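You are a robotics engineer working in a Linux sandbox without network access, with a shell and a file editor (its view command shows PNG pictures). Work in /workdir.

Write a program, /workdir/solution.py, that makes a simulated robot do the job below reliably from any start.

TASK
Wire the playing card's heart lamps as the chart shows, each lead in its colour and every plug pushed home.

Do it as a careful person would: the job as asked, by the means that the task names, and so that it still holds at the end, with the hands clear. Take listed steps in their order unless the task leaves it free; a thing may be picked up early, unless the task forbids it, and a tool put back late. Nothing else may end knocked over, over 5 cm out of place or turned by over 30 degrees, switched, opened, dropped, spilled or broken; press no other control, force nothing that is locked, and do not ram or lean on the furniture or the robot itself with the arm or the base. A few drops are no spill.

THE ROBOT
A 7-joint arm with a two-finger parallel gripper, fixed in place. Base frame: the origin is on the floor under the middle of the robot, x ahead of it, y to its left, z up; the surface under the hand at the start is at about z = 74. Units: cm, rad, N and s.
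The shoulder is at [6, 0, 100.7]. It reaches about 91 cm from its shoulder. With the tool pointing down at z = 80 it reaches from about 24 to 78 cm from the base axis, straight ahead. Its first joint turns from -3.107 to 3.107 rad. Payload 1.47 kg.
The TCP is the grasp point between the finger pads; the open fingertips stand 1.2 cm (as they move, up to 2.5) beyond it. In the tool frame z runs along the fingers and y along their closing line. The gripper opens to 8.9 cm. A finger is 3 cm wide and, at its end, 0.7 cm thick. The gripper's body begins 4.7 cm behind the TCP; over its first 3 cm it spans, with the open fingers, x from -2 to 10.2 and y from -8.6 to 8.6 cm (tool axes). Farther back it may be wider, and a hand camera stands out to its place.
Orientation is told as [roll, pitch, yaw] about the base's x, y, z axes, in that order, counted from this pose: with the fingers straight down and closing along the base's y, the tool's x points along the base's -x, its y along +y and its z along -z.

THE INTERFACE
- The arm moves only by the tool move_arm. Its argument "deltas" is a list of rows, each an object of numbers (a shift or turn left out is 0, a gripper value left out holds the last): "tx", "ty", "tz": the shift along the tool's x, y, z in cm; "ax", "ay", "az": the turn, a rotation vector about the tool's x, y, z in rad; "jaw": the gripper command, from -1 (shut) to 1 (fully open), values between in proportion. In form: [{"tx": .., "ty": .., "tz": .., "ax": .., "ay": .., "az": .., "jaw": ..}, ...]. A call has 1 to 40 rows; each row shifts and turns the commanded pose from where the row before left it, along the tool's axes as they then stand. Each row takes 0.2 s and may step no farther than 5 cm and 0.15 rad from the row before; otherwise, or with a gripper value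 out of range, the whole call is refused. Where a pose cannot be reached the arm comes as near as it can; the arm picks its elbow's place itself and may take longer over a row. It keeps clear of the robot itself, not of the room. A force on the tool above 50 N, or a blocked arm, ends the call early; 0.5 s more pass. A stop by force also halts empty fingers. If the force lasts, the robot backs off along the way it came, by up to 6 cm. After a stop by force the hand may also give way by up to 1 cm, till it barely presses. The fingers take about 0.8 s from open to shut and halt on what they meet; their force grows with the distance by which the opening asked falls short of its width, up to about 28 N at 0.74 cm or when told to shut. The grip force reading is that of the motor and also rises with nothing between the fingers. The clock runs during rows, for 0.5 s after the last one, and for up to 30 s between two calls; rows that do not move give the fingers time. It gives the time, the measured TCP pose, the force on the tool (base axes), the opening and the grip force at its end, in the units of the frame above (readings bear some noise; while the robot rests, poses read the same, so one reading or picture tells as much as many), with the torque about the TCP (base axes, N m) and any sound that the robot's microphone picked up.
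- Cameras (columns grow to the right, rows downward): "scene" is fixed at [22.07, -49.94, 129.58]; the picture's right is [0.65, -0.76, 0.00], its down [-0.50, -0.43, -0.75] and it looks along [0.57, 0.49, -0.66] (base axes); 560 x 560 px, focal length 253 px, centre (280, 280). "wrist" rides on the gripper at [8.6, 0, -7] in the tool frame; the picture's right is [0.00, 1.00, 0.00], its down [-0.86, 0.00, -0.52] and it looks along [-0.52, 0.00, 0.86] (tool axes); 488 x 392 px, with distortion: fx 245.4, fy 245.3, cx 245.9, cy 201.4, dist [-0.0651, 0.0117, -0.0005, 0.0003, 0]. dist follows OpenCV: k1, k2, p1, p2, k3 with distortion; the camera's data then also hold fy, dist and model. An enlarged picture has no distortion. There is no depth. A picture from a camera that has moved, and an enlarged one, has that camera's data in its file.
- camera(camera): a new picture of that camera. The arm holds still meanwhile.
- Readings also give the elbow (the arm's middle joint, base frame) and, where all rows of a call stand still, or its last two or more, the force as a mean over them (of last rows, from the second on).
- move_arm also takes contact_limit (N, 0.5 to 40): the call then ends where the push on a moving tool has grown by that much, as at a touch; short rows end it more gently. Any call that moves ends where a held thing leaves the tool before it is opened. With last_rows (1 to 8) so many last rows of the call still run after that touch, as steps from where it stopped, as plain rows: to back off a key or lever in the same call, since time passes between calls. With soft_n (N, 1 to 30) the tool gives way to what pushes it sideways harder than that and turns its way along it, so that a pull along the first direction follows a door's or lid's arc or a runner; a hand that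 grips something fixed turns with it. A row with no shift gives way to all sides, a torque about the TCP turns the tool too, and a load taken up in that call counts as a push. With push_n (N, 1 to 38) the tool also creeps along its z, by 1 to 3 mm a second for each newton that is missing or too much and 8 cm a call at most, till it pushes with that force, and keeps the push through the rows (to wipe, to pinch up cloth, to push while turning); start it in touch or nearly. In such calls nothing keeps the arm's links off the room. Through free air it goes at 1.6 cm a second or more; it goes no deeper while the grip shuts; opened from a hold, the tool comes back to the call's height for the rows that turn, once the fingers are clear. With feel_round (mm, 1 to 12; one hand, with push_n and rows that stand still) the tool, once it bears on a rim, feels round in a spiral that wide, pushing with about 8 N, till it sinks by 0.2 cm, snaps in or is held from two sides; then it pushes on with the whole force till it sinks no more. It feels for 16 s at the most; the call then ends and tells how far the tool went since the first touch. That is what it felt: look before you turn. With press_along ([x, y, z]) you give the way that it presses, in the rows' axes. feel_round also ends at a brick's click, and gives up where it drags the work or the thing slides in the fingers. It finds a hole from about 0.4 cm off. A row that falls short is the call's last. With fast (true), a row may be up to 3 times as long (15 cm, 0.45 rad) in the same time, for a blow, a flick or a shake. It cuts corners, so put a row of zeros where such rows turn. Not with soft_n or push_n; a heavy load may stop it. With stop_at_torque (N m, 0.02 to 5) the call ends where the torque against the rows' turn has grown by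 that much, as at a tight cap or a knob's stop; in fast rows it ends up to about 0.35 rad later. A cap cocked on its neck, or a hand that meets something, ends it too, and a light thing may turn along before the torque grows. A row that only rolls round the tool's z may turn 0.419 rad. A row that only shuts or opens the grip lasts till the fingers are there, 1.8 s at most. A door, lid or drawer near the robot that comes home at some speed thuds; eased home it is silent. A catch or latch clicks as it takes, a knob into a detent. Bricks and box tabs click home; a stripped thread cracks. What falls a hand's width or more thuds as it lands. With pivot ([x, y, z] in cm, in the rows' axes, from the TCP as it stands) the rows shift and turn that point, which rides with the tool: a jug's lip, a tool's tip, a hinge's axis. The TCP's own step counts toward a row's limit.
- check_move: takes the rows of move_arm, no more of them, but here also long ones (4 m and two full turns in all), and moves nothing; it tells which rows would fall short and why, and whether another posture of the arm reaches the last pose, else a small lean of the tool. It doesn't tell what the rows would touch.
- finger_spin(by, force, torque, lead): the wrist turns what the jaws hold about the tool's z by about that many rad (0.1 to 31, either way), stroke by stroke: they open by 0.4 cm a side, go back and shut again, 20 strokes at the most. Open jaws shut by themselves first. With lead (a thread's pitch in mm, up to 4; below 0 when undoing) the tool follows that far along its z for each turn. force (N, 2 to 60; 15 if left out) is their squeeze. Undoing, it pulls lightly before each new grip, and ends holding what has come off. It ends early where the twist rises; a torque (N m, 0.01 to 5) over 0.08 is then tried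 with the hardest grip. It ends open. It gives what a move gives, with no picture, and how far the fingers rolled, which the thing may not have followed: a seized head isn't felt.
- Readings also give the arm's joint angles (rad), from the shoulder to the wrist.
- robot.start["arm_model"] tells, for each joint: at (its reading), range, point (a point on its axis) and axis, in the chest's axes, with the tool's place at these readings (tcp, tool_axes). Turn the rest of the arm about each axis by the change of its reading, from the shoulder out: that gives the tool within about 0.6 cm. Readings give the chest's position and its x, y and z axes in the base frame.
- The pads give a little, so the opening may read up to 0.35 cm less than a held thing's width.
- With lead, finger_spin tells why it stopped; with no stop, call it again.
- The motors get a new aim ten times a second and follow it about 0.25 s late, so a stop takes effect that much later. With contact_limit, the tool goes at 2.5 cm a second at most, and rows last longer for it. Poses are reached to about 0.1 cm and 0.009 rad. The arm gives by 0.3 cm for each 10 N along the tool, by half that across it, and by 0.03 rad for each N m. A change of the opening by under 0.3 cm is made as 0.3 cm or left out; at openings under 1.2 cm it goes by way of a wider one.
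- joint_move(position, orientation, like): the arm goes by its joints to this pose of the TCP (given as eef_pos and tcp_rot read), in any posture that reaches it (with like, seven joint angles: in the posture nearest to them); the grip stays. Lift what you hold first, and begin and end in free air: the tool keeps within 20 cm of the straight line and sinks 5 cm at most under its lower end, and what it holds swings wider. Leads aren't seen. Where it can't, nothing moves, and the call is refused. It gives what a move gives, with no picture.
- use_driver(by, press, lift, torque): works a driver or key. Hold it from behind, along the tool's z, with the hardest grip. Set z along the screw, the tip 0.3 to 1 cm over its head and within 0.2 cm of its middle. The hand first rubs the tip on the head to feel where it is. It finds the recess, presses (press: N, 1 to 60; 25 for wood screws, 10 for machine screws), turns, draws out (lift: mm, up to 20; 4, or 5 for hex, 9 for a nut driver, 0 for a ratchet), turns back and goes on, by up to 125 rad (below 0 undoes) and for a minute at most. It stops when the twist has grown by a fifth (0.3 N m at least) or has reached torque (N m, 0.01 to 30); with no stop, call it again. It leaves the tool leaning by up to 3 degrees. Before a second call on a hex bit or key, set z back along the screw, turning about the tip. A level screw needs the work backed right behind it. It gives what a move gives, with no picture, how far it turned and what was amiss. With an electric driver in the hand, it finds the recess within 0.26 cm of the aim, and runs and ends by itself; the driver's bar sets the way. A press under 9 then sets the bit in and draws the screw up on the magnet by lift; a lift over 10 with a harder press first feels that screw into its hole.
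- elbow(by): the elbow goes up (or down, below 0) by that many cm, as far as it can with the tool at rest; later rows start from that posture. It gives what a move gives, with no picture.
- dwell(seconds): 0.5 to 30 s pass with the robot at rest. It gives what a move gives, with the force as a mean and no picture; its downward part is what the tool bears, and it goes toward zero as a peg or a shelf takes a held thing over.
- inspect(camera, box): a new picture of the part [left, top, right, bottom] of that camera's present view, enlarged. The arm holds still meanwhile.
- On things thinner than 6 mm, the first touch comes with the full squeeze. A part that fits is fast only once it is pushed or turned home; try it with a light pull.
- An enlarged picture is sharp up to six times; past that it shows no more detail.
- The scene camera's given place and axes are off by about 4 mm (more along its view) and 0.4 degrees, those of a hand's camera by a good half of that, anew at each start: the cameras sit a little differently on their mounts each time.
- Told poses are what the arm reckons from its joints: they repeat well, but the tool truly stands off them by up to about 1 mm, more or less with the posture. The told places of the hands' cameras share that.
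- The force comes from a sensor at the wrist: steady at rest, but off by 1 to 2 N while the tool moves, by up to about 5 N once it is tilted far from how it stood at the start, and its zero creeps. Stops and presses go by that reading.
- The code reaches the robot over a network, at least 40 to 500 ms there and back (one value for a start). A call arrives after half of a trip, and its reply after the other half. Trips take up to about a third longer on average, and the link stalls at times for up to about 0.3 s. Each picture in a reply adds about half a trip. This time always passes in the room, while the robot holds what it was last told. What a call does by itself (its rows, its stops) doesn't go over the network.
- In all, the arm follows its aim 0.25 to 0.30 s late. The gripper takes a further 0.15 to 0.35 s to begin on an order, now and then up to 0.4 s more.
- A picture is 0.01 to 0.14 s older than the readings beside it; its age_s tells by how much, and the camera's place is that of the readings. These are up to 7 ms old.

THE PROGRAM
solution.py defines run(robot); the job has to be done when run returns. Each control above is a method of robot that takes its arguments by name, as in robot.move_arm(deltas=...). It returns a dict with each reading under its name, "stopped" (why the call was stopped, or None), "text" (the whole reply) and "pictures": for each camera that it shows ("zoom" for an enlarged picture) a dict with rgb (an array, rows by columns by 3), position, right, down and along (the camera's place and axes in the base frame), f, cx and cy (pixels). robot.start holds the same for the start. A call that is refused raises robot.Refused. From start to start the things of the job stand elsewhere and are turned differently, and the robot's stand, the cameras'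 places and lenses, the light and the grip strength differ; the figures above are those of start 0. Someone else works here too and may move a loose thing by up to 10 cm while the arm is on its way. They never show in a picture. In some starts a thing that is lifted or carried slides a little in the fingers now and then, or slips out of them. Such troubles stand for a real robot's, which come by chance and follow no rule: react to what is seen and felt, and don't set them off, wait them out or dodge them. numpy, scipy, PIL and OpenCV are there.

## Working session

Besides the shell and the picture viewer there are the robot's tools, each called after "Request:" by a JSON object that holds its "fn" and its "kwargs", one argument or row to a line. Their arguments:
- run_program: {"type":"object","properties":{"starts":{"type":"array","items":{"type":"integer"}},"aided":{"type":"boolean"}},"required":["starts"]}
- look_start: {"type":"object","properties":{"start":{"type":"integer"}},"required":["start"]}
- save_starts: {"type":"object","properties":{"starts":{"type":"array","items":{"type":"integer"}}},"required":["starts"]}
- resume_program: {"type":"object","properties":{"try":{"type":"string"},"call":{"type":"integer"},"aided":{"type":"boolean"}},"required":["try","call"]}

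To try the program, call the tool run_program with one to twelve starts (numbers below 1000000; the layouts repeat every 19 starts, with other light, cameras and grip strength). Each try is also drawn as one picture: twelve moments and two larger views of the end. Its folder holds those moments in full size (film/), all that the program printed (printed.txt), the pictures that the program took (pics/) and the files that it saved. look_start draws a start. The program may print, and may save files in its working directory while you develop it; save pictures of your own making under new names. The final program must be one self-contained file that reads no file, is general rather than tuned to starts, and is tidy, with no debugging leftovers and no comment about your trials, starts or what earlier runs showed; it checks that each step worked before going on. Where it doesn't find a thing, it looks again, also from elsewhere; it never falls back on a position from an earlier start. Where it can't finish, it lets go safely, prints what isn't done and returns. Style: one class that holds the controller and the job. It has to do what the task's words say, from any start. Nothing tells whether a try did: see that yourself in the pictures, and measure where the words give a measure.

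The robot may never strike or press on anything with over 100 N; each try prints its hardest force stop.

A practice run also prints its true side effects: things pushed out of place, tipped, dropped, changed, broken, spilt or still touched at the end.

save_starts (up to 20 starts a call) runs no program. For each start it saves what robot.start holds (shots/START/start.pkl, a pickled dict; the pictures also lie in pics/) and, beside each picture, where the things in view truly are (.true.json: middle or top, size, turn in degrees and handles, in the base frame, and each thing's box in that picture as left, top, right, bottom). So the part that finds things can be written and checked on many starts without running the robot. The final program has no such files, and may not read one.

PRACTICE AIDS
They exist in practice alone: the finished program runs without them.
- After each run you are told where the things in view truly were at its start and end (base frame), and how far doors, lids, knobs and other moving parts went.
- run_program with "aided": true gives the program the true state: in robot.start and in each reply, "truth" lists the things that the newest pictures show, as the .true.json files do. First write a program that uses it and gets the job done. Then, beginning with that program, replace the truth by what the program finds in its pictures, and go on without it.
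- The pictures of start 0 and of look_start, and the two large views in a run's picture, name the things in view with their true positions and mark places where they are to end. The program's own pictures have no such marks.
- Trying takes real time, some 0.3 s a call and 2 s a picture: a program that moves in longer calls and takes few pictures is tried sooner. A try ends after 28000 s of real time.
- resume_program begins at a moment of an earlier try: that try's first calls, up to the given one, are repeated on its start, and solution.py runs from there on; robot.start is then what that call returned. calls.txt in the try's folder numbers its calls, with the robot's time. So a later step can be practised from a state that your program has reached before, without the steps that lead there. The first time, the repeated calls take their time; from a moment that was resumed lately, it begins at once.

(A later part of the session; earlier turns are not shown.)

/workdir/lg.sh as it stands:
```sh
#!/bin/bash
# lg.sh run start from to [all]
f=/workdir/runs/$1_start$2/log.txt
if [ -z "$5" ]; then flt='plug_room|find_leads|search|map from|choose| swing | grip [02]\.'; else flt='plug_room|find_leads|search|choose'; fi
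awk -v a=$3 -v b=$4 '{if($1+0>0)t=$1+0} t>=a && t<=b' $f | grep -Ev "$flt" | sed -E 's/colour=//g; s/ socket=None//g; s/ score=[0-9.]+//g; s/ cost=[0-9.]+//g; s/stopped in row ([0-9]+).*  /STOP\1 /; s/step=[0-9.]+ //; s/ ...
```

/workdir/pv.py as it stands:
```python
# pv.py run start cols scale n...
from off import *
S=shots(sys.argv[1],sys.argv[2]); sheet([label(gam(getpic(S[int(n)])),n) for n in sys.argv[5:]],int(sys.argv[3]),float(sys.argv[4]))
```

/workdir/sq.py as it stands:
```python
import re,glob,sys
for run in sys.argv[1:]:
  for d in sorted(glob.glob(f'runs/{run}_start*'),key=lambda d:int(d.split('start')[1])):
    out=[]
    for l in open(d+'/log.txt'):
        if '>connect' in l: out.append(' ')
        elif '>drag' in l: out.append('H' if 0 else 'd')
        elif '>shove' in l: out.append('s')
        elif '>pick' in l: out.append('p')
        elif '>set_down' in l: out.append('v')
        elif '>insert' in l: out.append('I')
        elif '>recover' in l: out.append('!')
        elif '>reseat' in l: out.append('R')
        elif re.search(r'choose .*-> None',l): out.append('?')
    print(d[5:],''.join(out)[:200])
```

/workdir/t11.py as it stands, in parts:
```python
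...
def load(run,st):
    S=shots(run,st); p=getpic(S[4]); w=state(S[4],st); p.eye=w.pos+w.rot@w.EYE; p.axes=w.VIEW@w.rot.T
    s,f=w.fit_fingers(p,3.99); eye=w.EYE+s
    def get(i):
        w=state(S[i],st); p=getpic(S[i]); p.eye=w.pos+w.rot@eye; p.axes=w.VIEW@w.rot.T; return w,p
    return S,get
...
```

Request:
{"fn": "run_program", "kwargs": {
  "starts": [70,71,72,73,74,75,76,77,78,79,80,85]
}}

```text
start 70: the program ran to its end; ended at 1175 s after 663 calls; force stops 0; side effects: none; picture: runs/043_start70/film.png
truly, at the start (base frame, cm): red lead middle [53.8, 27.2, 74.3]; red plug middle [65.4, 31.1, 74.6], turned -79.0 degrees; red plug middle [65.4, 27.8, 74.6], turned -83.0 degrees; blue lead middle [71.5, -32.2, 74.2]; blue plug middle [84.0, -31.5, 74.6], turned -106.0 degrees; blue plug middle [82.9, -35.7, 74.6], turned -106.0 degrees; green lead middle [53.2, -45.3, 74.2]; green plug middle [64.6, -40.7, 74.6], turned -78.0 degrees; green plug middle [65.5, -45.0, 74.6], turned -78.0 degrees; green lead middle [50.8, -53.3, 74.2]; green plug middle [62.4, -49.2, 74.6], turned -81.0 degrees; green plug middle [63.1, -53.5, 74.6], turned -81.0 degrees; green lead middle [61.2, 23.8, 74.2]; green plug middle [73.3, 25.6, 74.6], turned -89.0 degrees; green plug middle [73.2, 21.3, 74.6], turned -91.0 degrees; green lead middle [71.5, 32.8, 74.2]
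truly, at the end (base frame, cm): red lead middle [55.7, 2.8, 76.5]; red plug middle [70.5, -3.4, 76.0], turned -90.0 degrees; red plug middle [55.0, -2.8, 76.0], turned -90.0 degrees; blue lead middle [55.9, -14.0, 76.6]; blue plug middle [55.2, -11.7, 76.0], turned -90.0 degrees; blue plug middle [70.7, -7.0, 76.0], turned -90.0 degrees; green lead middle [54.7, -26.7, 75.6]; green plug middle [55.2, -19.7, 76.0], turned -90.0 degrees; green plug middle [70.7, -23.3, 76.0], turned -90.0 degrees; green lead middle [59.6, -15.2, 77.7]; green plug middle [70.7, -19.7, 76.0], turned -90.0 degrees; green plug middle [70.7, -10.6, 76.0], turned -90.0 degrees; green lead middle [47.4, -6.9, 74.7]; green plug middle [55.2, 9.3, 76.0], turned -90.0 degrees; green plug middle [55.2, -23.3, 76.0], turned -90.0 degrees; green lead middle [56.2, 14.1, 75.1]
green lead: 2 OUT to 3 IN
green lead: 3 OUT to 4 IN
green lead: 2 IN to 1 OUT
red lead: battery to controller POWER
blue lead: button to controller BUTTON
green lead: 1 IN to controller OUT

start 71: the program ran to its end; ended at 1186 s after 685 calls; force stops 0; side effects: none; picture: runs/043_start71/film.png
truly, at the start (base frame, cm): red lead middle [69.2, 38.0, 74.2]; blue lead middle [57.4, -26.9, 74.2]; blue plug middle [69.7, -26.4, 74.6], turned -98.0 degrees; blue plug middle [69.1, -30.8, 74.6], turned -98.0 degrees; green lead middle [69.9, -35.9, 74.2]; green plug middle [81.8, -39.1, 74.6], turned -120.0 degrees; green plug middle [79.6, -42.9, 74.6], turned -120.0 degrees; green lead middle [49.5, -37.4, 74.2]; green plug middle [60.3, -43.3, 74.6], turned -129.0 degrees; green lead middle [68.2, 34.0, 74.3]; green plug middle [79.2, 28.5, 74.6], turned -128.0 degrees; green plug middle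 [76.5, 25.1, 74.6], turned -127.0 degrees; green lead middle [61.8, 39.0, 74.4]; green plug middle [72.5, 45.3, 74.6], turned -70.0 degrees; green plug middle [73.9, 41.1, 74.6], turned -71.0 degrees
truly, at the end (base frame, cm): red lead middle [54.6, 6.7, 76.3]; red plug middle [70.5, 1.6, 76.0], turned -90.0 degrees; red plug middle [55.0, 2.2, 76.0], turned -90.0 degrees; blue lead middle [55.6, -8.9, 76.3]; blue plug middle [55.2, -6.7, 76.0], turned -90.0 degrees; blue plug middle [70.7, -2.0, 76.0], turned -90.0 degrees; green lead middle [59.9, -10.7, 77.3]; green plug middle [70.7, -14.7, 76.0], turned -90.0 degrees; green plug middle [70.7, -5.6, 76.0], turned -90.0 degrees; green lead middle [54.3, -21.3, 75.6]; green plug middle [55.2, -14.7, 76.0], turned -90.0 degrees; green plug middle [70.7, -18.3, 76.0], turned -90.0 degrees; green lead middle [47.2, -2.0, 74.7]; green plug middle [55.2, 14.3, 76.0], turned -90.0 degrees; green plug middle [55.2, -18.3, 76.0], turned -90.0 degrees; green lead middle [54.5, 17.5, 75.6]
green lead: 2 OUT to 3 IN
green lead: 3 OUT to 4 IN
green lead: 2 IN to 1 OUT
red lead: battery to controller POWER
blue lead: button to controller BUTTON
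green lead: 1 IN to controller OUT

start 72: the program ran to its end; ended at 1274 s after 736 calls; force stops 0; side effects: none; picture: runs/043_start72/film.png
truly, at the start (base frame, cm): red lead middle [50.0, 32.0, 74.2]; red plug middle [62.0, 31.4, 74.6], turned -102.0 degrees; red plug middle [61.0, 27.1, 74.6], turned -103.0 degrees; blue lead middle [69.0, -44.5, 74.2]; blue plug middle [77.9, -36.0, 74.6], turned -57.0 degrees; blue plug middle [80.3, -39.7, 74.6], turned -57.0 degrees; green lead middle [56.7, -32.8, 74.2]; green plug middle [68.8, -30.2, 74.6], turned -88.0 degrees; green plug middle [68.9, -34.6, 74.6], turned -88.0 degrees; green lead middle [48.3, -55.9, 74.2]; green plug middle [59.4, -50.5, 74.6], turned -74.0 degrees; green plug middle [60.6, -54.7, 74.6], turned -74.0 degrees; green lead middle [67.4, 29.7, 74.2]; green plug middle [79.2, 26.1, 74.6], turned -117.0 degrees; green plug middle [77.1, 22.1, 74.6], turned -117.0 degrees; green lead middle [70.1, 40.4, 74.2]
truly, at the end (base frame, cm): red lead middle [53.0, -1.7, 76.0]; red plug middle [55.0, -2.8, 76.0], turned -90.0 degrees; red plug middle [70.5, -3.4, 76.0], turned -90.0 degrees; blue lead middle [55.1, -13.6, 76.4]; blue plug middle [55.2, -11.7, 76.0], turned -90.0 degrees; blue plug middle [70.7, -7.0, 76.0], turned -90.0 degrees; green lead middle [54.7, -26.6, 75.5]; green plug middle [55.2, -19.7, 76.0], turned -90.0 degrees; green plug middle [70.7, -23.3, 76.0], turned -90.0 degrees; green lead middle [59.6, -15.2, 77.4]; green plug middle [70.7, -19.7, 76.0], turned -90.0 degrees; green plug middle [70.7, -10.6, 76.0], turned -90.0 degrees; green lead middle [57.3, 0.6, 76.3]; green plug middle [55.2, 5.7, 76.0], turned -89.0 degrees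; green plug middle [70.7, 9.3, 76.0], turned -89.0 degrees; green lead middle [47.3, -6.9, 74.6]
green lead: 2 OUT to 3 IN
green lead: 3 OUT to 4 IN
green lead: 2 IN to 1 OUT
red lead: battery to controller POWER
blue lead: button to controller BUTTON
green lead: 1 IN to controller OUT

start 73: the program ran to its end; ended at 1049 s after 595 calls; force stops 0; side effects: none; picture: runs/043_start73/film.png
truly, at the start (base frame, cm): red lead middle [49.1, 30.1, 74.2]; red plug middle [60.9, 32.6, 74.6], turned -88.0 degrees; red plug middle [61.1, 28.2, 74.6], turned -88.0 degrees; blue lead middle [70.0, -41.7, 74.2]; green lead middle [51.5, -38.5, 74.2]; green plug middle [63.1, -34.4, 74.6], turned -81.0 degrees; green plug middle [63.9, -38.7, 74.6], turned -81.0 degrees; green lead middle [54.5, -57.7, 74.2]; green plug middle [65.1, -51.5, 74.6], turned -70.0 degrees; green plug middle [66.6, -55.7, 74.6], turned -70.0 degrees; green lead middle [53.1, 20.7, 74.2]; green plug middle [65.3, 19.0, 74.6], turned -108.0 degrees; green plug middle [63.9, 14.9, 74.6], turned -107.0 degrees; green lead middle [63.6, 45.3, 74.2]; green plug middle [75.6, 42.5, 74.6], turned -113.0 degrees; green plug middle [73.9, 38.5, 74.6], turned -113.0 degrees
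truly, at the end (base frame, cm): red lead middle [55.5, 2.5, 76.5]; red plug middle [70.5, -3.4, 76.0], turned -90.0 degrees; red plug middle [55.0, -2.8, 76.0], turned -90.0 degrees; blue lead middle [55.1, -13.5, 76.4]; blue plug middle [55.2, -11.7, 76.0], turned -90.0 degrees; blue plug middle [70.7, -7.0, 76.0], turned -90.0 degrees; green lead middle [54.8, -26.8, 75.6]; green plug middle [55.2, -19.7, 76.0], turned -90.0 degrees; green plug middle [70.7, -23.3, 76.0], turned -90.0 degrees; green lead middle [59.6, -15.2, 77.4]; green plug middle [70.7, -19.7, 76.0], turned -90.0 degrees; green plug middle [70.7, -10.6, 76.0], turned -90.0 degrees; green lead middle [48.7, -6.9, 74.7]; green plug middle [55.2, -23.3, 76.0], turned -90.0 degrees; green plug middle [55.2, 9.3, 76.0], turned -90.0 degrees; green lead middle [54.7, 12.7, 75.6]
green lead: 2 OUT to 3 IN
green lead: 3 OUT to 4 IN
green lead: 2 IN to 1 OUT
red lead: battery to controller POWER
blue lead: button to controller BUTTON
green lead: 1 IN to controller OUT

start 74: the program ran to its end; ended at 1424 s after 718 calls; force stops 0; side effects: none; picture: runs/043_start74/film.png
truly, at the start (base frame, cm): red lead middle [59.9, 26.4, 74.2]; red plug middle [70.5, 30.2, 74.6], turned -91.0 degrees; blue lead middle [51.2, -29.4, 74.2]; blue plug middle [63.8, -30.0, 74.6], turned -122.0 degrees; blue plug middle [61.5, -33.7, 74.6], turned -122.0 degrees; green lead middle [67.1, -32.0, 74.5]; green plug middle [79.6, -32.4, 74.6], turned -128.0 degrees; green plug middle [76.9, -35.8, 74.6], turned -129.0 degrees; green lead middle [51.1, -49.1, 74.2]; green plug middle [63.3, -50.1, 74.6], turned -105.0 degrees; green plug middle [62.2, -54.3, 74.6], turned -105.0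 degrees; green lead middle [59.4, 21.5, 74.3]; green plug middle [71.6, 18.7, 74.6], turned -107.0 degrees; green plug middle [70.1, 16.3, 74.6], turned -108.0 degrees; green lead middle [71.3, 38.3, 74.2]
truly, at the end (base frame, cm): red lead middle [55.6, 2.6, 76.6]; red plug middle [70.5, -3.4, 76.0], turned -90.0 degrees; red plug middle [55.0, -2.8, 76.0], turned -90.0 degrees; blue lead middle [56.3, -14.9, 76.7]; blue plug middle [55.2, -11.7, 76.0], turned -90.0 degrees; blue plug middle [70.7, -7.0, 76.0], turned -90.0 degrees; green lead middle [61.5, -17.0, 78.8]; green plug middle [70.7, -10.6, 76.0], turned -90.0 degrees; green plug middle [70.7, -19.7, 76.0], turned -90.0 degrees; green lead middle [56.0, -17.9, 78.8]; green plug middle [55.2, -19.7, 76.0], turned -90.0 degrees; green plug middle [70.7, -23.3, 76.0], turned -90.0 degrees; green lead middle [47.7, -6.8, 75.0]; green plug middle [55.2, -23.3, 76.0], turned -90.0 degrees; green plug middle [55.2, 9.3, 76.0], turned 90.0 degrees; green lead middle [54.7, 12.7, 75.7]
green lead: 2 OUT to 3 IN
green lead: 3 OUT to 4 IN
green lead: 2 IN to 1 OUT
red lead: battery to controller POWER
blue lead: button to controller BUTTON
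green lead: 1 IN to controller OUT

start 75: the program ran to its end; ended at 1246 s after 667 calls; force stops 0; side effects: none; picture: runs/043_start75/film.png
truly, at the start (base frame, cm): red lead middle [51.7, 35.0, 74.5]; red plug middle [62.1, 41.3, 74.6], turned -68.0 degrees; red plug middle [63.4, 37.4, 74.6], turned -68.0 degrees; blue lead middle [48.6, -24.2, 74.2]; blue plug middle [60.1, -19.8, 74.6], turned -79.0 degrees; blue plug middle [60.9, -24.1, 74.6], turned -79.0 degrees; green lead middle [67.4, -36.8, 74.2]; green plug middle [77.9, -31.1, 74.6], turned -64.0 degrees; green plug middle [79.8, -35.0, 74.6], turned -64.0 degrees; green lead middle [54.7, -50.9, 74.2]; green lead middle [53.8, 32.9, 74.3]; green plug middle [66.2, 32.1, 74.6], turned -105.0 degrees; green plug middle [64.9, 28.0, 74.6], turned -103.0 degrees; green lead middle [72.3, 37.9, 74.2]; green plug middle [82.0, 36.5, 74.6], turned -75.0 degrees; green plug middle [83.1, 32.2, 74.6], turned -75.0 degrees
truly, at the end (base frame, cm): red lead middle [55.2, 12.3, 76.4]; red plug middle [70.5, 6.6, 76.1], turned -90.0 degrees; red plug middle [55.0, 7.2, 76.0], turned -90.0 degrees; blue lead middle [58.0, 4.8, 77.6]; blue plug middle [70.7, 3.0, 76.0], turned -90.0 degrees; blue plug middle [55.2, -1.7, 76.0], turned -90.0 degrees; green lead middle [54.4, -16.2, 75.5]; green plug middle [55.2, -9.7, 76.0], turned -90.0 degrees; green plug middle [70.7, -13.3, 76.0], turned -90.0 degrees; green lead middle [59.6, -5.2, 77.2]; green plug middle [70.7, -9.7, 76.0], turned -90.0 degrees; green plug middle [70.7, -0.6, 76.0], turned -90.0 degrees; green lead middle [47.3, 3.2, 74.6]; green plug middle [55.2, 19.3, 76.0], turned -90.0 degrees; green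 plug middle [55.2, -13.3, 76.0], turned -90.0 degrees; green lead middle [55.8, 14.3, 77.9]
green lead: 2 OUT to 3 IN
green lead: 3 OUT to 4 IN
green lead: 2 IN to 1 OUT
red lead: battery to controller POWER
blue lead: button to controller BUTTON
green lead: 1 IN to controller OUT

start 76: the program ran to its end; ended at 1248 s after 730 calls; force stops 0; side effects: none; picture: runs/043_start76/film.png
truly, at the start (base frame, cm): red lead middle [64.6, 31.9, 74.2]; red plug middle [76.5, 29.9, 74.6], turned -110.0 degrees; red plug middle [75.0, 25.8, 74.6], turned -110.0 degrees; blue lead middle [69.3, -31.5, 74.5]; blue plug middle [80.9, -35.0, 74.6], turned -119.0 degrees; blue plug middle [78.8, -38.9, 74.6], turned -119.0 degrees; green lead middle [50.8, -34.2, 74.3]; green plug middle [63.2, -33.7, 74.6], turned -102.0 degrees; green plug middle [62.4, -38.2, 74.6], turned -98.0 degrees; green lead middle [63.2, -39.9, 74.2]; green plug middle [74.1, -45.5, 74.6], turned -127.0 degrees; green plug middle [71.5, -49.0, 74.6], turned -127.0 degrees; green lead middle [52.3, 17.4, 74.2]; green plug middle [64.0, 19.6, 74.6], turned -82.0 degrees; green plug middle [64.7, 15.2, 74.6], turned -82.0 degrees; green lead middle [66.5, 42.3, 74.2]
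truly, at the end (base frame, cm): red lead middle [55.4, 2.5, 76.5]; red plug middle [70.5, -3.4, 76.1], turned -90.0 degrees; red plug middle [55.0, -2.8, 76.0], turned -90.0 degrees; blue lead middle [54.7, -13.2, 76.0]; blue plug middle [55.2, -11.7, 76.0], turned -90.0 degrees; blue plug middle [70.7, -7.0, 76.0], turned -90.0 degrees; green lead middle [54.4, -26.4, 75.6]; green plug middle [55.2, -19.7, 76.0], turned -90.0 degrees; green plug middle [70.7, -23.3, 76.0], turned -90.0 degrees; green lead middle [59.2, -15.7, 77.7]; green plug middle [70.7, -10.6, 76.0], turned -90.0 degrees; green plug middle [70.7, -19.7, 76.0], turned -90.0 degrees; green lead middle [48.7, -6.4, 74.8]; green plug middle [55.2, -23.3, 76.0], turned -90.0 degrees; green plug middle [55.2, 9.3, 76.0], turned -90.0 degrees; green lead middle [54.6, 12.7, 75.6]
green lead: 2 OUT to 3 IN
green lead: 3 OUT to 4 IN
green lead: 2 IN to 1 OUT
red lead: battery to controller POWER
blue lead: button to controller BUTTON
green lead: 1 IN to controller OUT

start 77: the program ran to its end; ended at 1787 s after 987 calls; force stops 0; side effects: none; picture: runs/043_start77/film.png
truly, at the start (base frame, cm): red lead middle [46.4, 28.2, 74.2]; red plug middle [58.3, 30.0, 74.6], turned -92.0 degrees; red plug middle [58.2, 25.6, 74.6], turned -92.0 degrees; blue lead middle [70.3, -28.2, 74.2]; blue plug middle [82.0, -23.9, 74.6], turned -91.0 degrees; blue plug middle [81.9, -28.2, 74.6], turned -91.0 degrees; green lead middle [52.6, -38.5, 74.2]; green plug middle [63.9, -33.6, 74.6], turned -77.0 degrees; green plug middle [64.9, -37.9, 74.6], turned -77.0 degrees; green lead middle [61.6, -56.1, 74.2]; green plug middle [70.9, -48.8, 74.6], turned -53.0 degrees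; green plug middle [73.5, -52.3, 74.6], turned -53.0 degrees; green lead middle [54.2, 24.7, 74.3]; green plug middle [65.4, 24.6, 74.6], turned -84.0 degrees; green plug middle [65.9, 20.2, 74.6], turned -84.0 degrees; green lead middle [69.1, 25.0, 74.3]
truly, at the end (base frame, cm): red lead middle [54.9, 7.2, 75.9]; red plug middle [70.4, 1.7, 76.0], turned -93.0 degrees; red plug middle [55.0, 2.2, 76.0], turned -91.0 degrees; blue lead middle [55.2, -2.0, 76.6]; blue plug middle [55.2, -6.7, 76.0], turned -90.0 degrees; blue plug middle [70.7, -2.0, 76.0], turned -90.0 degrees; green lead middle [54.9, -21.8, 75.6]; green plug middle [55.2, -14.7, 76.0], turned -90.0 degrees; green plug middle [70.7, -18.3, 76.0], turned -90.0 degrees; green lead middle [59.7, -10.8, 77.0]; green plug middle [70.7, -14.7, 76.0], turned -90.0 degrees; green plug middle [70.7, -5.6, 76.0], turned -90.0 degrees; green lead middle [48.7, -0.3, 74.8]; green plug middle [55.2, -18.3, 76.0], turned -90.0 degrees; green plug middle [55.2, 14.3, 76.0], turned -90.0 degrees; green lead middle [54.0, 10.5, 76.1]
green lead: 2 OUT to 3 IN
green lead: 3 OUT to 4 IN
green lead: 2 IN to 1 OUT
red lead: battery to controller POWER
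button: the fingers landed on something; trying again
button: the fingers landed on something; trying again
button: the fingers landed on something; trying again
blue lead: button to controller BUTTON
green lead: 1 IN to controller OUT
3 OUT: the plug stands out by 0.09 cm; pushing it home
battery: the plug stands out by 0.33 cm; pushing it home

start 78: the program ran to its end; ended at 1340 s after 639 calls; force stops 0; side effects: none; picture: runs/043_start78/film.png
truly, at the start (base frame, cm): red lead middle [56.4, 42.5, 74.2]; red plug middle [68.3, 40.5, 74.6], turned -110.0 degrees; red plug middle [66.8, 36.3, 74.6], turned -110.0 degrees; blue lead middle [54.4, -24.2, 74.2]; blue plug middle [66.1, -20.5, 74.6], turned -83.0 degrees; blue plug middle [66.7, -24.9, 74.6], turned -83.0 degrees; green lead middle [70.2, -42.5, 74.2]; green plug middle [78.6, -33.5, 74.6], turned -53.0 degrees; green plug middle [81.2, -37.0, 74.6], turned -53.0 degrees; green lead middle [60.0, -31.7, 74.2]; green plug middle [72.1, -29.2, 74.6], turned -88.0 degrees; green plug middle [72.2, -33.5, 74.6], turned -88.0 degrees; green lead middle [51.1, 31.1, 74.2]; green plug middle [63.4, 31.1, 74.6], turned -100.0 degrees; green plug middle [62.6, 26.8, 74.6], turned -100.0 degrees; green lead middle [71.6, 30.1, 74.2]
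truly, at the end (base frame, cm): red lead middle [54.6, 11.7, 76.3]; red plug middle [70.5, 6.6, 76.0], turned -90.0 degrees; red plug middle [55.0, 7.2, 76.0], turned -90.0 degrees; blue lead middle [56.0, -4.2, 76.5]; blue plug middle [55.2, -1.7, 76.0], turned -90.0 degrees; blue plug middle [70.7, 3.0, 76.0], turned -90.0 degrees; green lead middle [59.6, -5.3, 77.6]; green plug middle [70.7, -9.7, 76.0], turned -90.0 degrees; green plug middle [70.7, -0.6, 76.0], turned -90.0 degrees; green lead middle [54.5, -16.5, 75.6]; green plug middle [55.2, -9.7, 76.0], turned -90.0 degrees; green plug middle [70.7, -13.3, 76.0], turned -90.0 degrees; green lead middle [47.3, 3.0, 74.7]; green plug middle [55.2, 19.3, 76.0], turned -90.0 degrees; green plug middle [55.2, -13.3, 76.0], turned -90.0 degrees; green lead middle [54.5, 22.8, 75.0]
green lead: 2 OUT to 3 IN
green lead: 3 OUT to 4 IN
green lead: 2 IN to 1 OUT
red lead: battery to controller POWER
blue lead: button to controller BUTTON
green lead: 1 IN to controller OUT

start 79: the program ran to its end; ended at 1333 s after 688 calls; force stops 0; side effects: none; picture: runs/043_start79/film.png
truly, at the start (base frame, cm): red lead middle [66.8, 24.6, 74.2]; red plug middle [78.6, 20.8, 74.6], turned -83.0 degrees; blue lead middle [70.8, -35.4, 74.2]; blue plug middle [82.9, -32.9, 74.6], turned -89.0 degrees; blue plug middle [83.0, -37.3, 74.6], turned -89.0 degrees; green lead middle [52.3, -37.1, 74.2]; green plug middle [63.6, -41.8, 74.6], turned -123.0 degrees; green plug middle [61.2, -45.5, 74.6], turned -123.0 degrees; green lead middle [61.5, -54.5, 74.2]; green plug middle [72.7, -49.3, 74.6], turned -75.0 degrees; green plug middle [73.8, -53.6, 74.6], turned -75.0 degrees; green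 lead middle [47.7, 19.7, 74.2]; green plug middle [59.3, 23.5, 74.6], turned -82.0 degrees; green plug middle [60.0, 19.2, 74.6], turned -82.0 degrees; green lead middle [55.5, 44.3, 74.2]; green plug middle [67.8, 43.5, 74.6], turned -104.0 degrees
truly, at the end (base frame, cm): red lead middle [55.8, 2.9, 76.5]; red plug middle [70.5, -3.4, 76.0], turned -90.0 degrees; red plug middle [55.0, -2.8, 76.0], turned -90.0 degrees; blue lead middle [55.0, -13.4, 76.4]; blue plug middle [55.2, -11.7, 76.0], turned -90.0 degrees; blue plug middle [70.7, -7.0, 76.0], turned -90.0 degrees; green lead middle [54.8, -26.8, 75.6]; green plug middle [55.2, -19.7, 76.0], turned -90.0 degrees; green plug middle [70.7, -23.3, 76.0], turned -90.0 degrees; green lead middle [59.6, -15.2, 77.4]; green plug middle [70.7, -19.7, 76.0], turned -90.0 degrees; green plug middle [70.7, -10.6, 76.0], turned -90.0 degrees; green lead middle [47.3, -7.0, 74.7]; green plug middle [55.2, 9.3, 76.0], turned -90.0 degrees; green plug middle [55.2, -23.3, 76.0], turned -90.0 degrees; green lead middle [54.7, 12.6, 75.6]
green lead: 2 OUT to 3 IN
green lead: 3 OUT to 4 IN
green lead: 2 IN to 1 OUT
red lead: battery to controller POWER
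blue lead: button to controller BUTTON
green lead: 1 IN to controller OUT

start 80: the program ran to its end; ended at 1259 s after 665 calls; force stops 0; side effects: none; picture: runs/043_start80/film.png
truly, at the start (base frame, cm): red lead middle [45.2, 36.9, 74.2]; red plug middle [56.8, 40.3, 74.6], turned -84.0 degrees; red plug middle [57.3, 35.9, 74.6], turned -84.0 degrees; blue lead middle [54.6, -20.4, 74.2]; blue plug middle [67.2, -19.9, 74.6], turned -110.0 degrees; blue plug middle [65.7, -24.0, 74.6], turned -110.0 degrees; green lead middle [69.5, -28.1, 74.3]; green plug middle [81.7, -27.1, 74.6], turned -93.0 degrees; green plug middle [81.5, -31.4, 74.6], turned -95.0 degrees; green lead middle [62.8, -31.3, 74.3]; green plug middle [73.4, -37.0, 74.6], turned -134.0 degrees; green plug middle [70.9, -40.9, 74.6], turned -128.0 degrees; green lead middle [60.7, 27.7, 74.2]; green plug middle [71.1, 33.2, 74.6], turned -62.0 degrees; green lead middle [52.7, 45.9, 74.2]; green plug middle [64.8, 47.7, 74.6], turned -92.0 degrees
truly, at the end (base frame, cm): red lead middle [54.6, 11.7, 76.3]; red plug middle [70.5, 6.6, 76.0], turned -90.0 degrees; red plug middle [55.0, 7.2, 76.0], turned -90.0 degrees; blue lead middle [57.4, -4.1, 77.5]; blue plug middle [70.7, 3.0, 76.0], turned 91.0 degrees; blue plug middle [55.2, -1.7, 76.0], turned -90.0 degrees; green lead middle [53.3, -14.6, 75.9]; green plug middle [55.2, -9.7, 76.0], turned -90.0 degrees; green plug middle [70.7, -13.3, 76.0], turned -90.0 degrees; green lead middle [60.8, -8.8, 77.2]; green plug middle [70.7, -9.7, 76.0], turned -90.0 degrees; green plug middle [70.7, -0.6, 76.0], turned -90.0 degrees; green lead middle [47.4, 3.2, 74.7]; green plug middle [55.2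, 19.3, 76.0], turned -90.0 degrees; green plug middle [55.2, -13.3, 76.0], turned -90.0 degrees; green lead middle [54.6, 22.7, 75.6]
green lead: 2 OUT to 3 IN
green lead: 3 OUT to 4 IN
green lead: 2 IN to 1 OUT
red lead: battery to controller POWER
blue lead: button to controller BUTTON
green lead: 1 IN to controller OUT

start 85: the program ran to its end; ended at 1267 s after 706 calls; force stops 0; side effects: none; picture: runs/043_start85/film.png
truly, at the start (base frame, cm): red lead middle [53.3, 28.0, 74.3]; red plug middle [65.4, 31.4, 74.6], turned -84.0 degrees; red plug middle [64.5, 28.0, 74.6], turned -76.0 degrees; blue lead middle [61.0, -30.9, 74.2]; blue plug middle [73.6, -31.6, 74.6], turned -117.0 degrees; blue plug middle [71.6, -35.6, 74.6], turned -117.0 degrees; green lead middle [60.0, -39.6, 74.3]; green plug middle [70.5, -42.7, 74.6], turned -95.0 degrees; green lead middle [63.3, -46.2, 74.3]; green plug middle [74.4, -50.6, 74.6], turned -123.0 degrees; green plug middle [72.7, -54.6, 74.6], turned -123.0 degrees; green lead middle [61.5, 22.6, 74.3]; green plug middle [73.6, 21.3, 74.6], turned -104.0 degrees; green plug middle [72.8, 17.3, 74.6], turned -109.0 degrees; green lead middle [64.9, 42.1, 74.2]; green plug middle [77.2, 42.2, 74.6], turned -100.0 degrees
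truly, at the end (base frame, cm): red lead middle [56.9, 1.7, 77.0]; red plug middle [55.0, -2.8, 76.0], turned -90.0 degrees; red plug middle [70.5, -3.4, 76.0], turned -91.0 degrees; blue lead middle [56.2, -14.5, 76.7]; blue plug middle [55.2, -11.7, 76.0], turned -90.0 degrees; blue plug middle [70.7, -7.0, 76.0], turned -90.0 degrees; green lead middle [53.5, -25.2, 75.6]; green plug middle [55.2, -19.7, 76.0], turned -90.0 degrees; green plug middle [70.7, -23.3, 76.0], turned -90.0 degrees; green lead middle [59.6, -15.3, 77.6]; green plug middle [70.7, -19.7, 76.0], turned -90.0 degrees; green plug middle [70.7, -10.6, 76.0], turned -90.0 degrees; green lead middle [47.3, -6.8, 74.6]; green plug middle [55.2, 9.3, 76.0], turned -90.0 degrees; green plug middle [55.2, -23.3, 76.0], turned -90.0 degrees; green lead middle [54.7, 12.7, 75.6]
green lead: 2 OUT to 3 IN
green lead: 3 OUT to 4 IN
green lead: 2 IN to 1 OUT
red lead: battery to controller POWER
blue lead: button to controller BUTTON
green lead: 1 IN to controller OUT
```

```bash
cd /workdir; python3 sq.py 043 | cut -c1-200; python3 t50.py 043 | tail -12; python3 - <<'EOF'
import pickle
R=pickle.load(open('tmp/t50.pkl','rb'))
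print([(n,name,round(float(res[0][0]),2),round(float(res[2][0]),2)) for run,s,n,name,res in R if run=='043' and s==77 and name in('battery','controller POWER','3 OUT')])
EOF
grep -nE ">connect" runs/043_start77/log.txt | cut -c1-80; awk '/>connect blue button/{f=1} f' runs/043_start77/log.txt | grep -E "move.*False|>drag|>pick|!|>set_down|>deliver|>reseat|grip 3.0" | grep -v "limit=2.500" | cut -c1-210 | sed 's/stopped in row/STOP/; s/: the force.*#/ #/' | head -60
```

```text
043_start70  dpI spI dpI pI dpI pI pI pI ddpI pI dpI pI
043_start71  dpI spI ddpI pI pI pI dpI pI dpI dpI dpI pI
043_start72  dddpI dpI ddpI dpI dpI pI pI pI dpI pI dpI pI
043_start73  pI spI dpI pI pI pI pI pI dpI pI dpI pI
043_start74  pvdpI dpI dpI pI dpI pI dpI pI dpvpI pI pI dpI
043_start75  pI dpI ddpI dpI dpI pI pI pI pI dpI dpI pI
043_start76  pI spI dpI pI ddpI pI dpI pI ddpI pI dpvdpI pI
043_start77  dpI spI dpI dpI pI pI pI pI ddddddddp!p!p!pvpI dddpI dpI pIRR
043_start78  dpI spI dpI pI dpI pI dpI pI pI pI dpI pI
043_start79  dpI pI dpI pI dpI pI dpI pI ddpvpI pI dpI pI
043_start80  dpI spI dpI pI ddpI dpI pI pI pI spI pI pI
043_start85  pI dpI dpI pI ddpI dpI pI ddpI dpI pI dpI pI
043 72 219 2 OUT [0.1  0.06 0.09 0.07] [0.6  0.67 0.93 0.8 ]
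043 72 224 controller OUT [0.06 0.06 0.06 0.06] [0.61 0.67 0.93 0.79]
043 77 281 3 OUT [ 0.41 -0.02 -0.02 -0.02] [0.38 0.48 0.71 0.59]
043 77 282 3 OUT [0.42 0.01 0.01 0.01] [0.37 0.59 0.85 0.69]
043 77 283 3 OUT [ 0.09 -0.03 -0.03 -0.03] [0.4  0.51 0.74 0.6 ]
043 77 285 battery [ 0.37 -0.03 -0.03 -0.03] [0.37 0.49 0.72 0.6 ]
043 77 286 battery [ 0.34 -0.03 -0.03 -0.03] [0.44 0.55 0.82 0.66]
043 77 287 battery [ 0.33 -0.03 -0.03 -0.03] [0.47 0.5  0.72 0.59]
043 77 291 2 OUT [0.07 0.08 0.08 0.08] [0.64 0.72 1.   0.85]
155 [[0.015 0.017 0.016 0.017]
 [0.051 0.05  0.038 0.037]
 [0.392 0.223 0.083 0.24 ]]
[(63, '3 OUT', -0.06, 0.14), (117, 'battery', -0.1, 0.12), (129, 'controller POWER', -0.18, 0.03), (281, '3 OUT', -0.48, 0.16), (282, '3 OUT', -0.49, 0.13), (283, '3 OUT', -0.15, 0.17), (284, '3 OUT', -0.04, 0.17), (285, 'battery', -0.47, 0.15), (286, 'battery', -0.44, 0.15), (287, 'battery', -0.43, 0.15), (288, 'battery', -0.16, 0.11), (294, 'controller POWER', -0.19, 0.01)]
23:39 >connect green 2 OUT None 28.005
129:171 >connect green 3 IN 2 OUT 3.805
213:266 >connect green 3 OUT None 28.005
308:364 >connect green 4 IN 3 OUT 5.924
393:470 >connect green 2 IN None -31.995
460:537 >connect green 1 OUT 2 IN -36.595
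516:603 >connect red battery None 28.005
577:674 >connect red controller POWER battery 24.205
633:742 >connect blue button None -31.995
1094:1320 >connect blue controller BUTTON button -13.325
1241:1509 >connect green 1 IN None -31.995
1338:1629 >connect green controller OUT 1 IN -36.595
748   >drag {colour=blue pos=[82.1, -28.37, 74.41] yaw=0.000 score=0.909 socket=None mate=[82.1, -23.97, 74.41] margin=39.878} button
790   >drag {colour=blue pos=[60.8, -32.51, 74.41] yaw=0.105 score=0.704 socket=None mate=[60.9, -31.11, 74.41] margin=18.539} button
832   >drag {colour=blue pos=[41.4, -42.51, 74.41] yaw=0.314 score=0.663 socket=None mate=[41.6, -43.71, 74.41] margin=18.191} button
884   >drag {colour=blue pos=[43.0, -38.33, 74.41] yaw=0.314 score=0.706 socket=None mate=[43.0, -36.83, 74.41] margin=21.567} button
932   >drag {colour=blue pos=[49.0, -37.48, 74.41] yaw=0.209 score=0.684 socket=None mate=[48.7, -38.88, 74.41] margin=21.128} button
980   >drag {colour=blue pos=[47.8, -30.64, 74.41] yaw=0.314 score=0.688 socket=None mate=[47.6, -32.24, 74.41] margin=22.407} button
1030   >drag {colour=blue pos=[44.8, -25.18, 74.41] yaw=0.314 score=0.700 socket=None mate=[44.5, -26.78, 74.41] margin=21.765} button
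1080   >drag {colour=blue pos=[43.3, -19.3, 74.41] yaw=0.209 score=0.704 socket=None mate=[42.9, -21.0, 74.41] margin=24.403} button
1127   >pick {colour=blue pos=[41.9, -12.47, 74.41] yaw=0.419 score=0.821 socket=None mate=[42.2, -14.67, 74.41] margin=37.021} 2.378
1144   !pick the fingers landed on something
1156   >pick {colour=blue pos=[42.1, -14.73, 74.41] yaw=0.209 score=0.847 socket=None mate=[42.0, -12.43, 74.41] margin=37.682} 2.537
1174   !pick the fingers landed on something
1186   >pick {colour=blue pos=[42.1, -14.7, 74.41] yaw=0.209 score=0.844 socket=None mate=[41.9, -12.5, 74.41] margin=37.055} 2.537
1203   !pick the fingers landed on something
1215   >pick {colour=blue pos=[41.9, -12.46, 74.41] yaw=0.314 score=0.826 socket=None mate=[42.2, -14.66, 74.41] margin=37.075} 2.484
1240   >set_down button None
1263   >pick {colour=blue pos=[43.3, -6.93, 74.41] yaw=0.105 score=0.822 socket=None mate=[44.4, -13.33, 74.41] margin=36.402} 2.849
1285   >deliver button None
1304       move [53.49, -6.64, 78.04] step=0.100 limit=6 -> False @ [53.32, -6.73, 78.02] F [-1.8, -0.5, 1.1] o 1.12 j [-0.91, 2.53] STOP 9 #711
1325   >drag {colour=blue pos=[49.3, -13.55, 74.41] yaw=-1.571 score=0.845 socket=None mate=[55.15, -6.45, 74.41] margin=20.356} controller BUTTON
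1342     move [39.17, -0.77, 78.16] step=1.500 limit=5 -> False @ [45.03, -7.66, 78.24] F [2.4, 0.0, 0.7] o 0.33 j [0.03, -0.32] STOP 2 #735
1360   >drag {colour=blue pos=[49.3, -12.78, 74.41] yaw=-1.571 score=0.843 socket=None mate=[55.14, -6.53, 74.41] margin=38.547} controller BUTTON
1394   >drag {colour=blue pos=[47.1, -10.79, 74.41] yaw=-1.361 score=0.778 socket=None mate=[55.14, -6.55, 74.41] margin=35.761} controller BUTTON
1441     grip 3.000 -> None @ [33.85, -1.01, 87.55] F [-0.1, -0.4, 0.9] o 3.04 j [0.07, -0.22]   #787
1448   >pick {colour=blue pos=[43.3, -3.58, 74.41] yaw=-0.209 score=0.839 socket=None mate=[55.14, -6.59, 74.41] margin=5.000} -3.027
1469   >deliver controller BUTTON button
1514   >drag {colour=green pos=[70.9, -49.14, 74.41] yaw=0.628 score=0.955 socket=None mate=[73.6, -52.64, 74.41] margin=41.320} 1 IN
1560   >pick {colour=green pos=[42.8, -47.27, 74.41] yaw=0.419 score=0.930 socket=None mate=[49.4, -53.97, 74.41] margin=40.268} 1.805
1582   >deliver 1 IN None
1635   >pick {colour=green pos=[53.5, -41.06, 74.41] yaw=-1.466 score=0.941 socket=None mate=[71.33, -13.8, 74.41] margin=41.913} -2.382
1655   >deliver controller OUT 1 IN
1707   >reseat 3 OUT 0.087
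1718     move [54.41, 10.72, 77.94] <rot -0.00 -0.00> step=0.500 limit=5 -> False @ [54.45, 10.69, 78.21] F [-0.7, -0.9, 2.4] o 2.21 j [-0.0, -2.92] STOP 19 #935
1741   >reseat battery 0.334
```

```bash
cd /workdir && W=170 ./lg.sh 043 77 722 742 all | grep -vE "^[0-9]+ (find_rim|held)" | tail -22; W=170 ./lg.sh 043 77 1741 1770 all | head -14; python3 pv.py 043 77 4 1.0 129 294 283 284 285 287 288 117
```

```text
722 move [70.02,1.63,78.42] <rot -0.00 0.01> limit=2.50 -> False @ [68.83,1.65,78.4] F [-0.8,0.0,0.7] o 1.16 j [-0.6,2.87] STOP3 #405
722 touch [1.0,0,0.0] 1.50 -> True @ [68.83,1.65,78.4] F [-0.8,0.0,0.7] o 1.16 j [-0.6,2.87] STOP3 #405
722 depth [72.1,1.64,75.71] -> -0.36
723 move [67.74,1.64,77.99] <rot -0.00 0.00> limit=5 -> True @ [67.79,1.64,78.02] F [0.1,-0.1,0.5] o 1.16 j [-0.6,2.86] #406
723 find_ring <pic 128> [71.74,1.64,76.0] red -> [71.74,1.64,75.98]
723 find_socket -> [71.74,1.64,75.98]
723 >push_home [71.74,1.64,75.98] False
724 move [68.54,1.64,78.02] <rot -0.00 0.00> limit=5 -> True @ [68.58,1.62,77.99] F [-0.1,0.3,0.7] o 1.16 j [-0.6,2.85] #408
727 move [69.46,1.63,78.01] limit=6 -> False @ [69.08,1.54,77.98] F [-1.5,-0.1,0.1] o 1.16 j [-0.6,2.86] STOP10 #409
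729 press 18 -> None @ [69.83,1.56,78.05] F [-20.4,0.1,3.2] o 1.16 j [-0.59,2.88] SNAP #410
730 press 18 (0.00,0.00,0.00) -> None @ [69.83,1.56,78.05] F [-20.3,0.2,3.2] o 1.16 j [-0.59,2.88] #411
730 depth [71.74,1.64,75.98] -> 0.94
730 push_home -> True
731 move [70.04,1.56,78.05] -> True @ [69.8,1.57,78.02] F [-5.2,-0.2,-1.3] o 1.16 j [-0.59,2.87] #412
733 grip 2.20 -> None @ [69.81,1.57,78.03] F [-0.1,0.1,0.4] o 2.21 j [-0.59,2.87] #413
737 move [69.94,1.56,87.56] limit=5 -> True @ [69.95,1.57,87.79] F [0.0,0.2,0.6] o 2.21 j [-0.64,2.91] #414
738 grip 0 -> None @ [69.95,1.58,87.78] F [-0.1,0.2,0.5] o 0.0 j [-0.64,2.91] #415
742 swing [64.17,1.64,88.73] <rot 3.14 -0.50> -> None @ [64.14,1.62,88.72] F [-0.5,-0.3,0.7] o 0.0 j [-0.02,0.09] #416
742 connect -> 1.38
742 >connect blue button None -31.99
742 grip 0 -> None @ [64.12,1.73,88.73] F [-0.5,-0.3,0.7] o 0.0 j [-0.02,0.09] #417
1741 swing [48.68,-3.8,88.69] <rot 3.14 -0.50> -> None @ [48.63,-3.84,88.68] F [-0.9,-0.5,1.8] o 0.0 j [-0.03,-0.31] #949
1741 stand_out -> 0.33
1741 >reseat battery 0.33
1742 grip 2.20 -> None @ [48.72,-3.81,88.66] F [-1.1,-0.8,1.9] o 2.21 j [-0.02,-0.3] #951
1746 swing [54.13,2.23,86.89] <rot -0.00 -0.00> -> None @ [54.12,2.22,86.9] F [-0.4,-0.6,1.3] o 2.21 j [0.7,-2.96] #952
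1750 move [54.13,2.23,77.89] <rot -0.00 -0.00> limit=5 -> True @ [54.13,2.19,77.95] F [-0.6,-0.2,1.5] o 2.21 j [0.59,-2.82] #953
1752 grip 0 -> None @ [54.1,2.22,77.96] F [-2.0,0.3,2.1] o 1.16 j [0.6,-2.82] #954
1754 press 22 -> None @ [54.26,2.21,78.03] F [-25.1,-1.0,9.0] o 1.12 j [0.59,-2.83] #955
1755 move [54.47,2.21,78.03] -> True @ [54.21,2.22,78.0] F [-11.6,-0.5,5.8] o 1.16 j [0.6,-2.83] #956
1757 grip 2.20 -> None @ [54.27,2.23,77.98] F [-0.5,-0.4,1.2] o 2.15 j [0.6,-2.83] #957
1762 move [54.36,2.21,87.59] limit=5 -> True @ [54.54,2.28,87.65] F [-0.3,-0.5,1.4] o 2.15 j [0.7,-2.96] #958
1763 grip 0 -> None @ [54.54,2.31,87.65] F [-0.4,-0.7,1.3] o 0.0 j [0.7,-2.96] #959
1763 >stand_out battery
1767 swing [48.68,2.2,88.69] <rot 3.14 -0.50> -> None @ [48.66,2.16,88.68] F [-0.7,-1.1,1.5] o 0.0 j [0.0,0.16] #960
```

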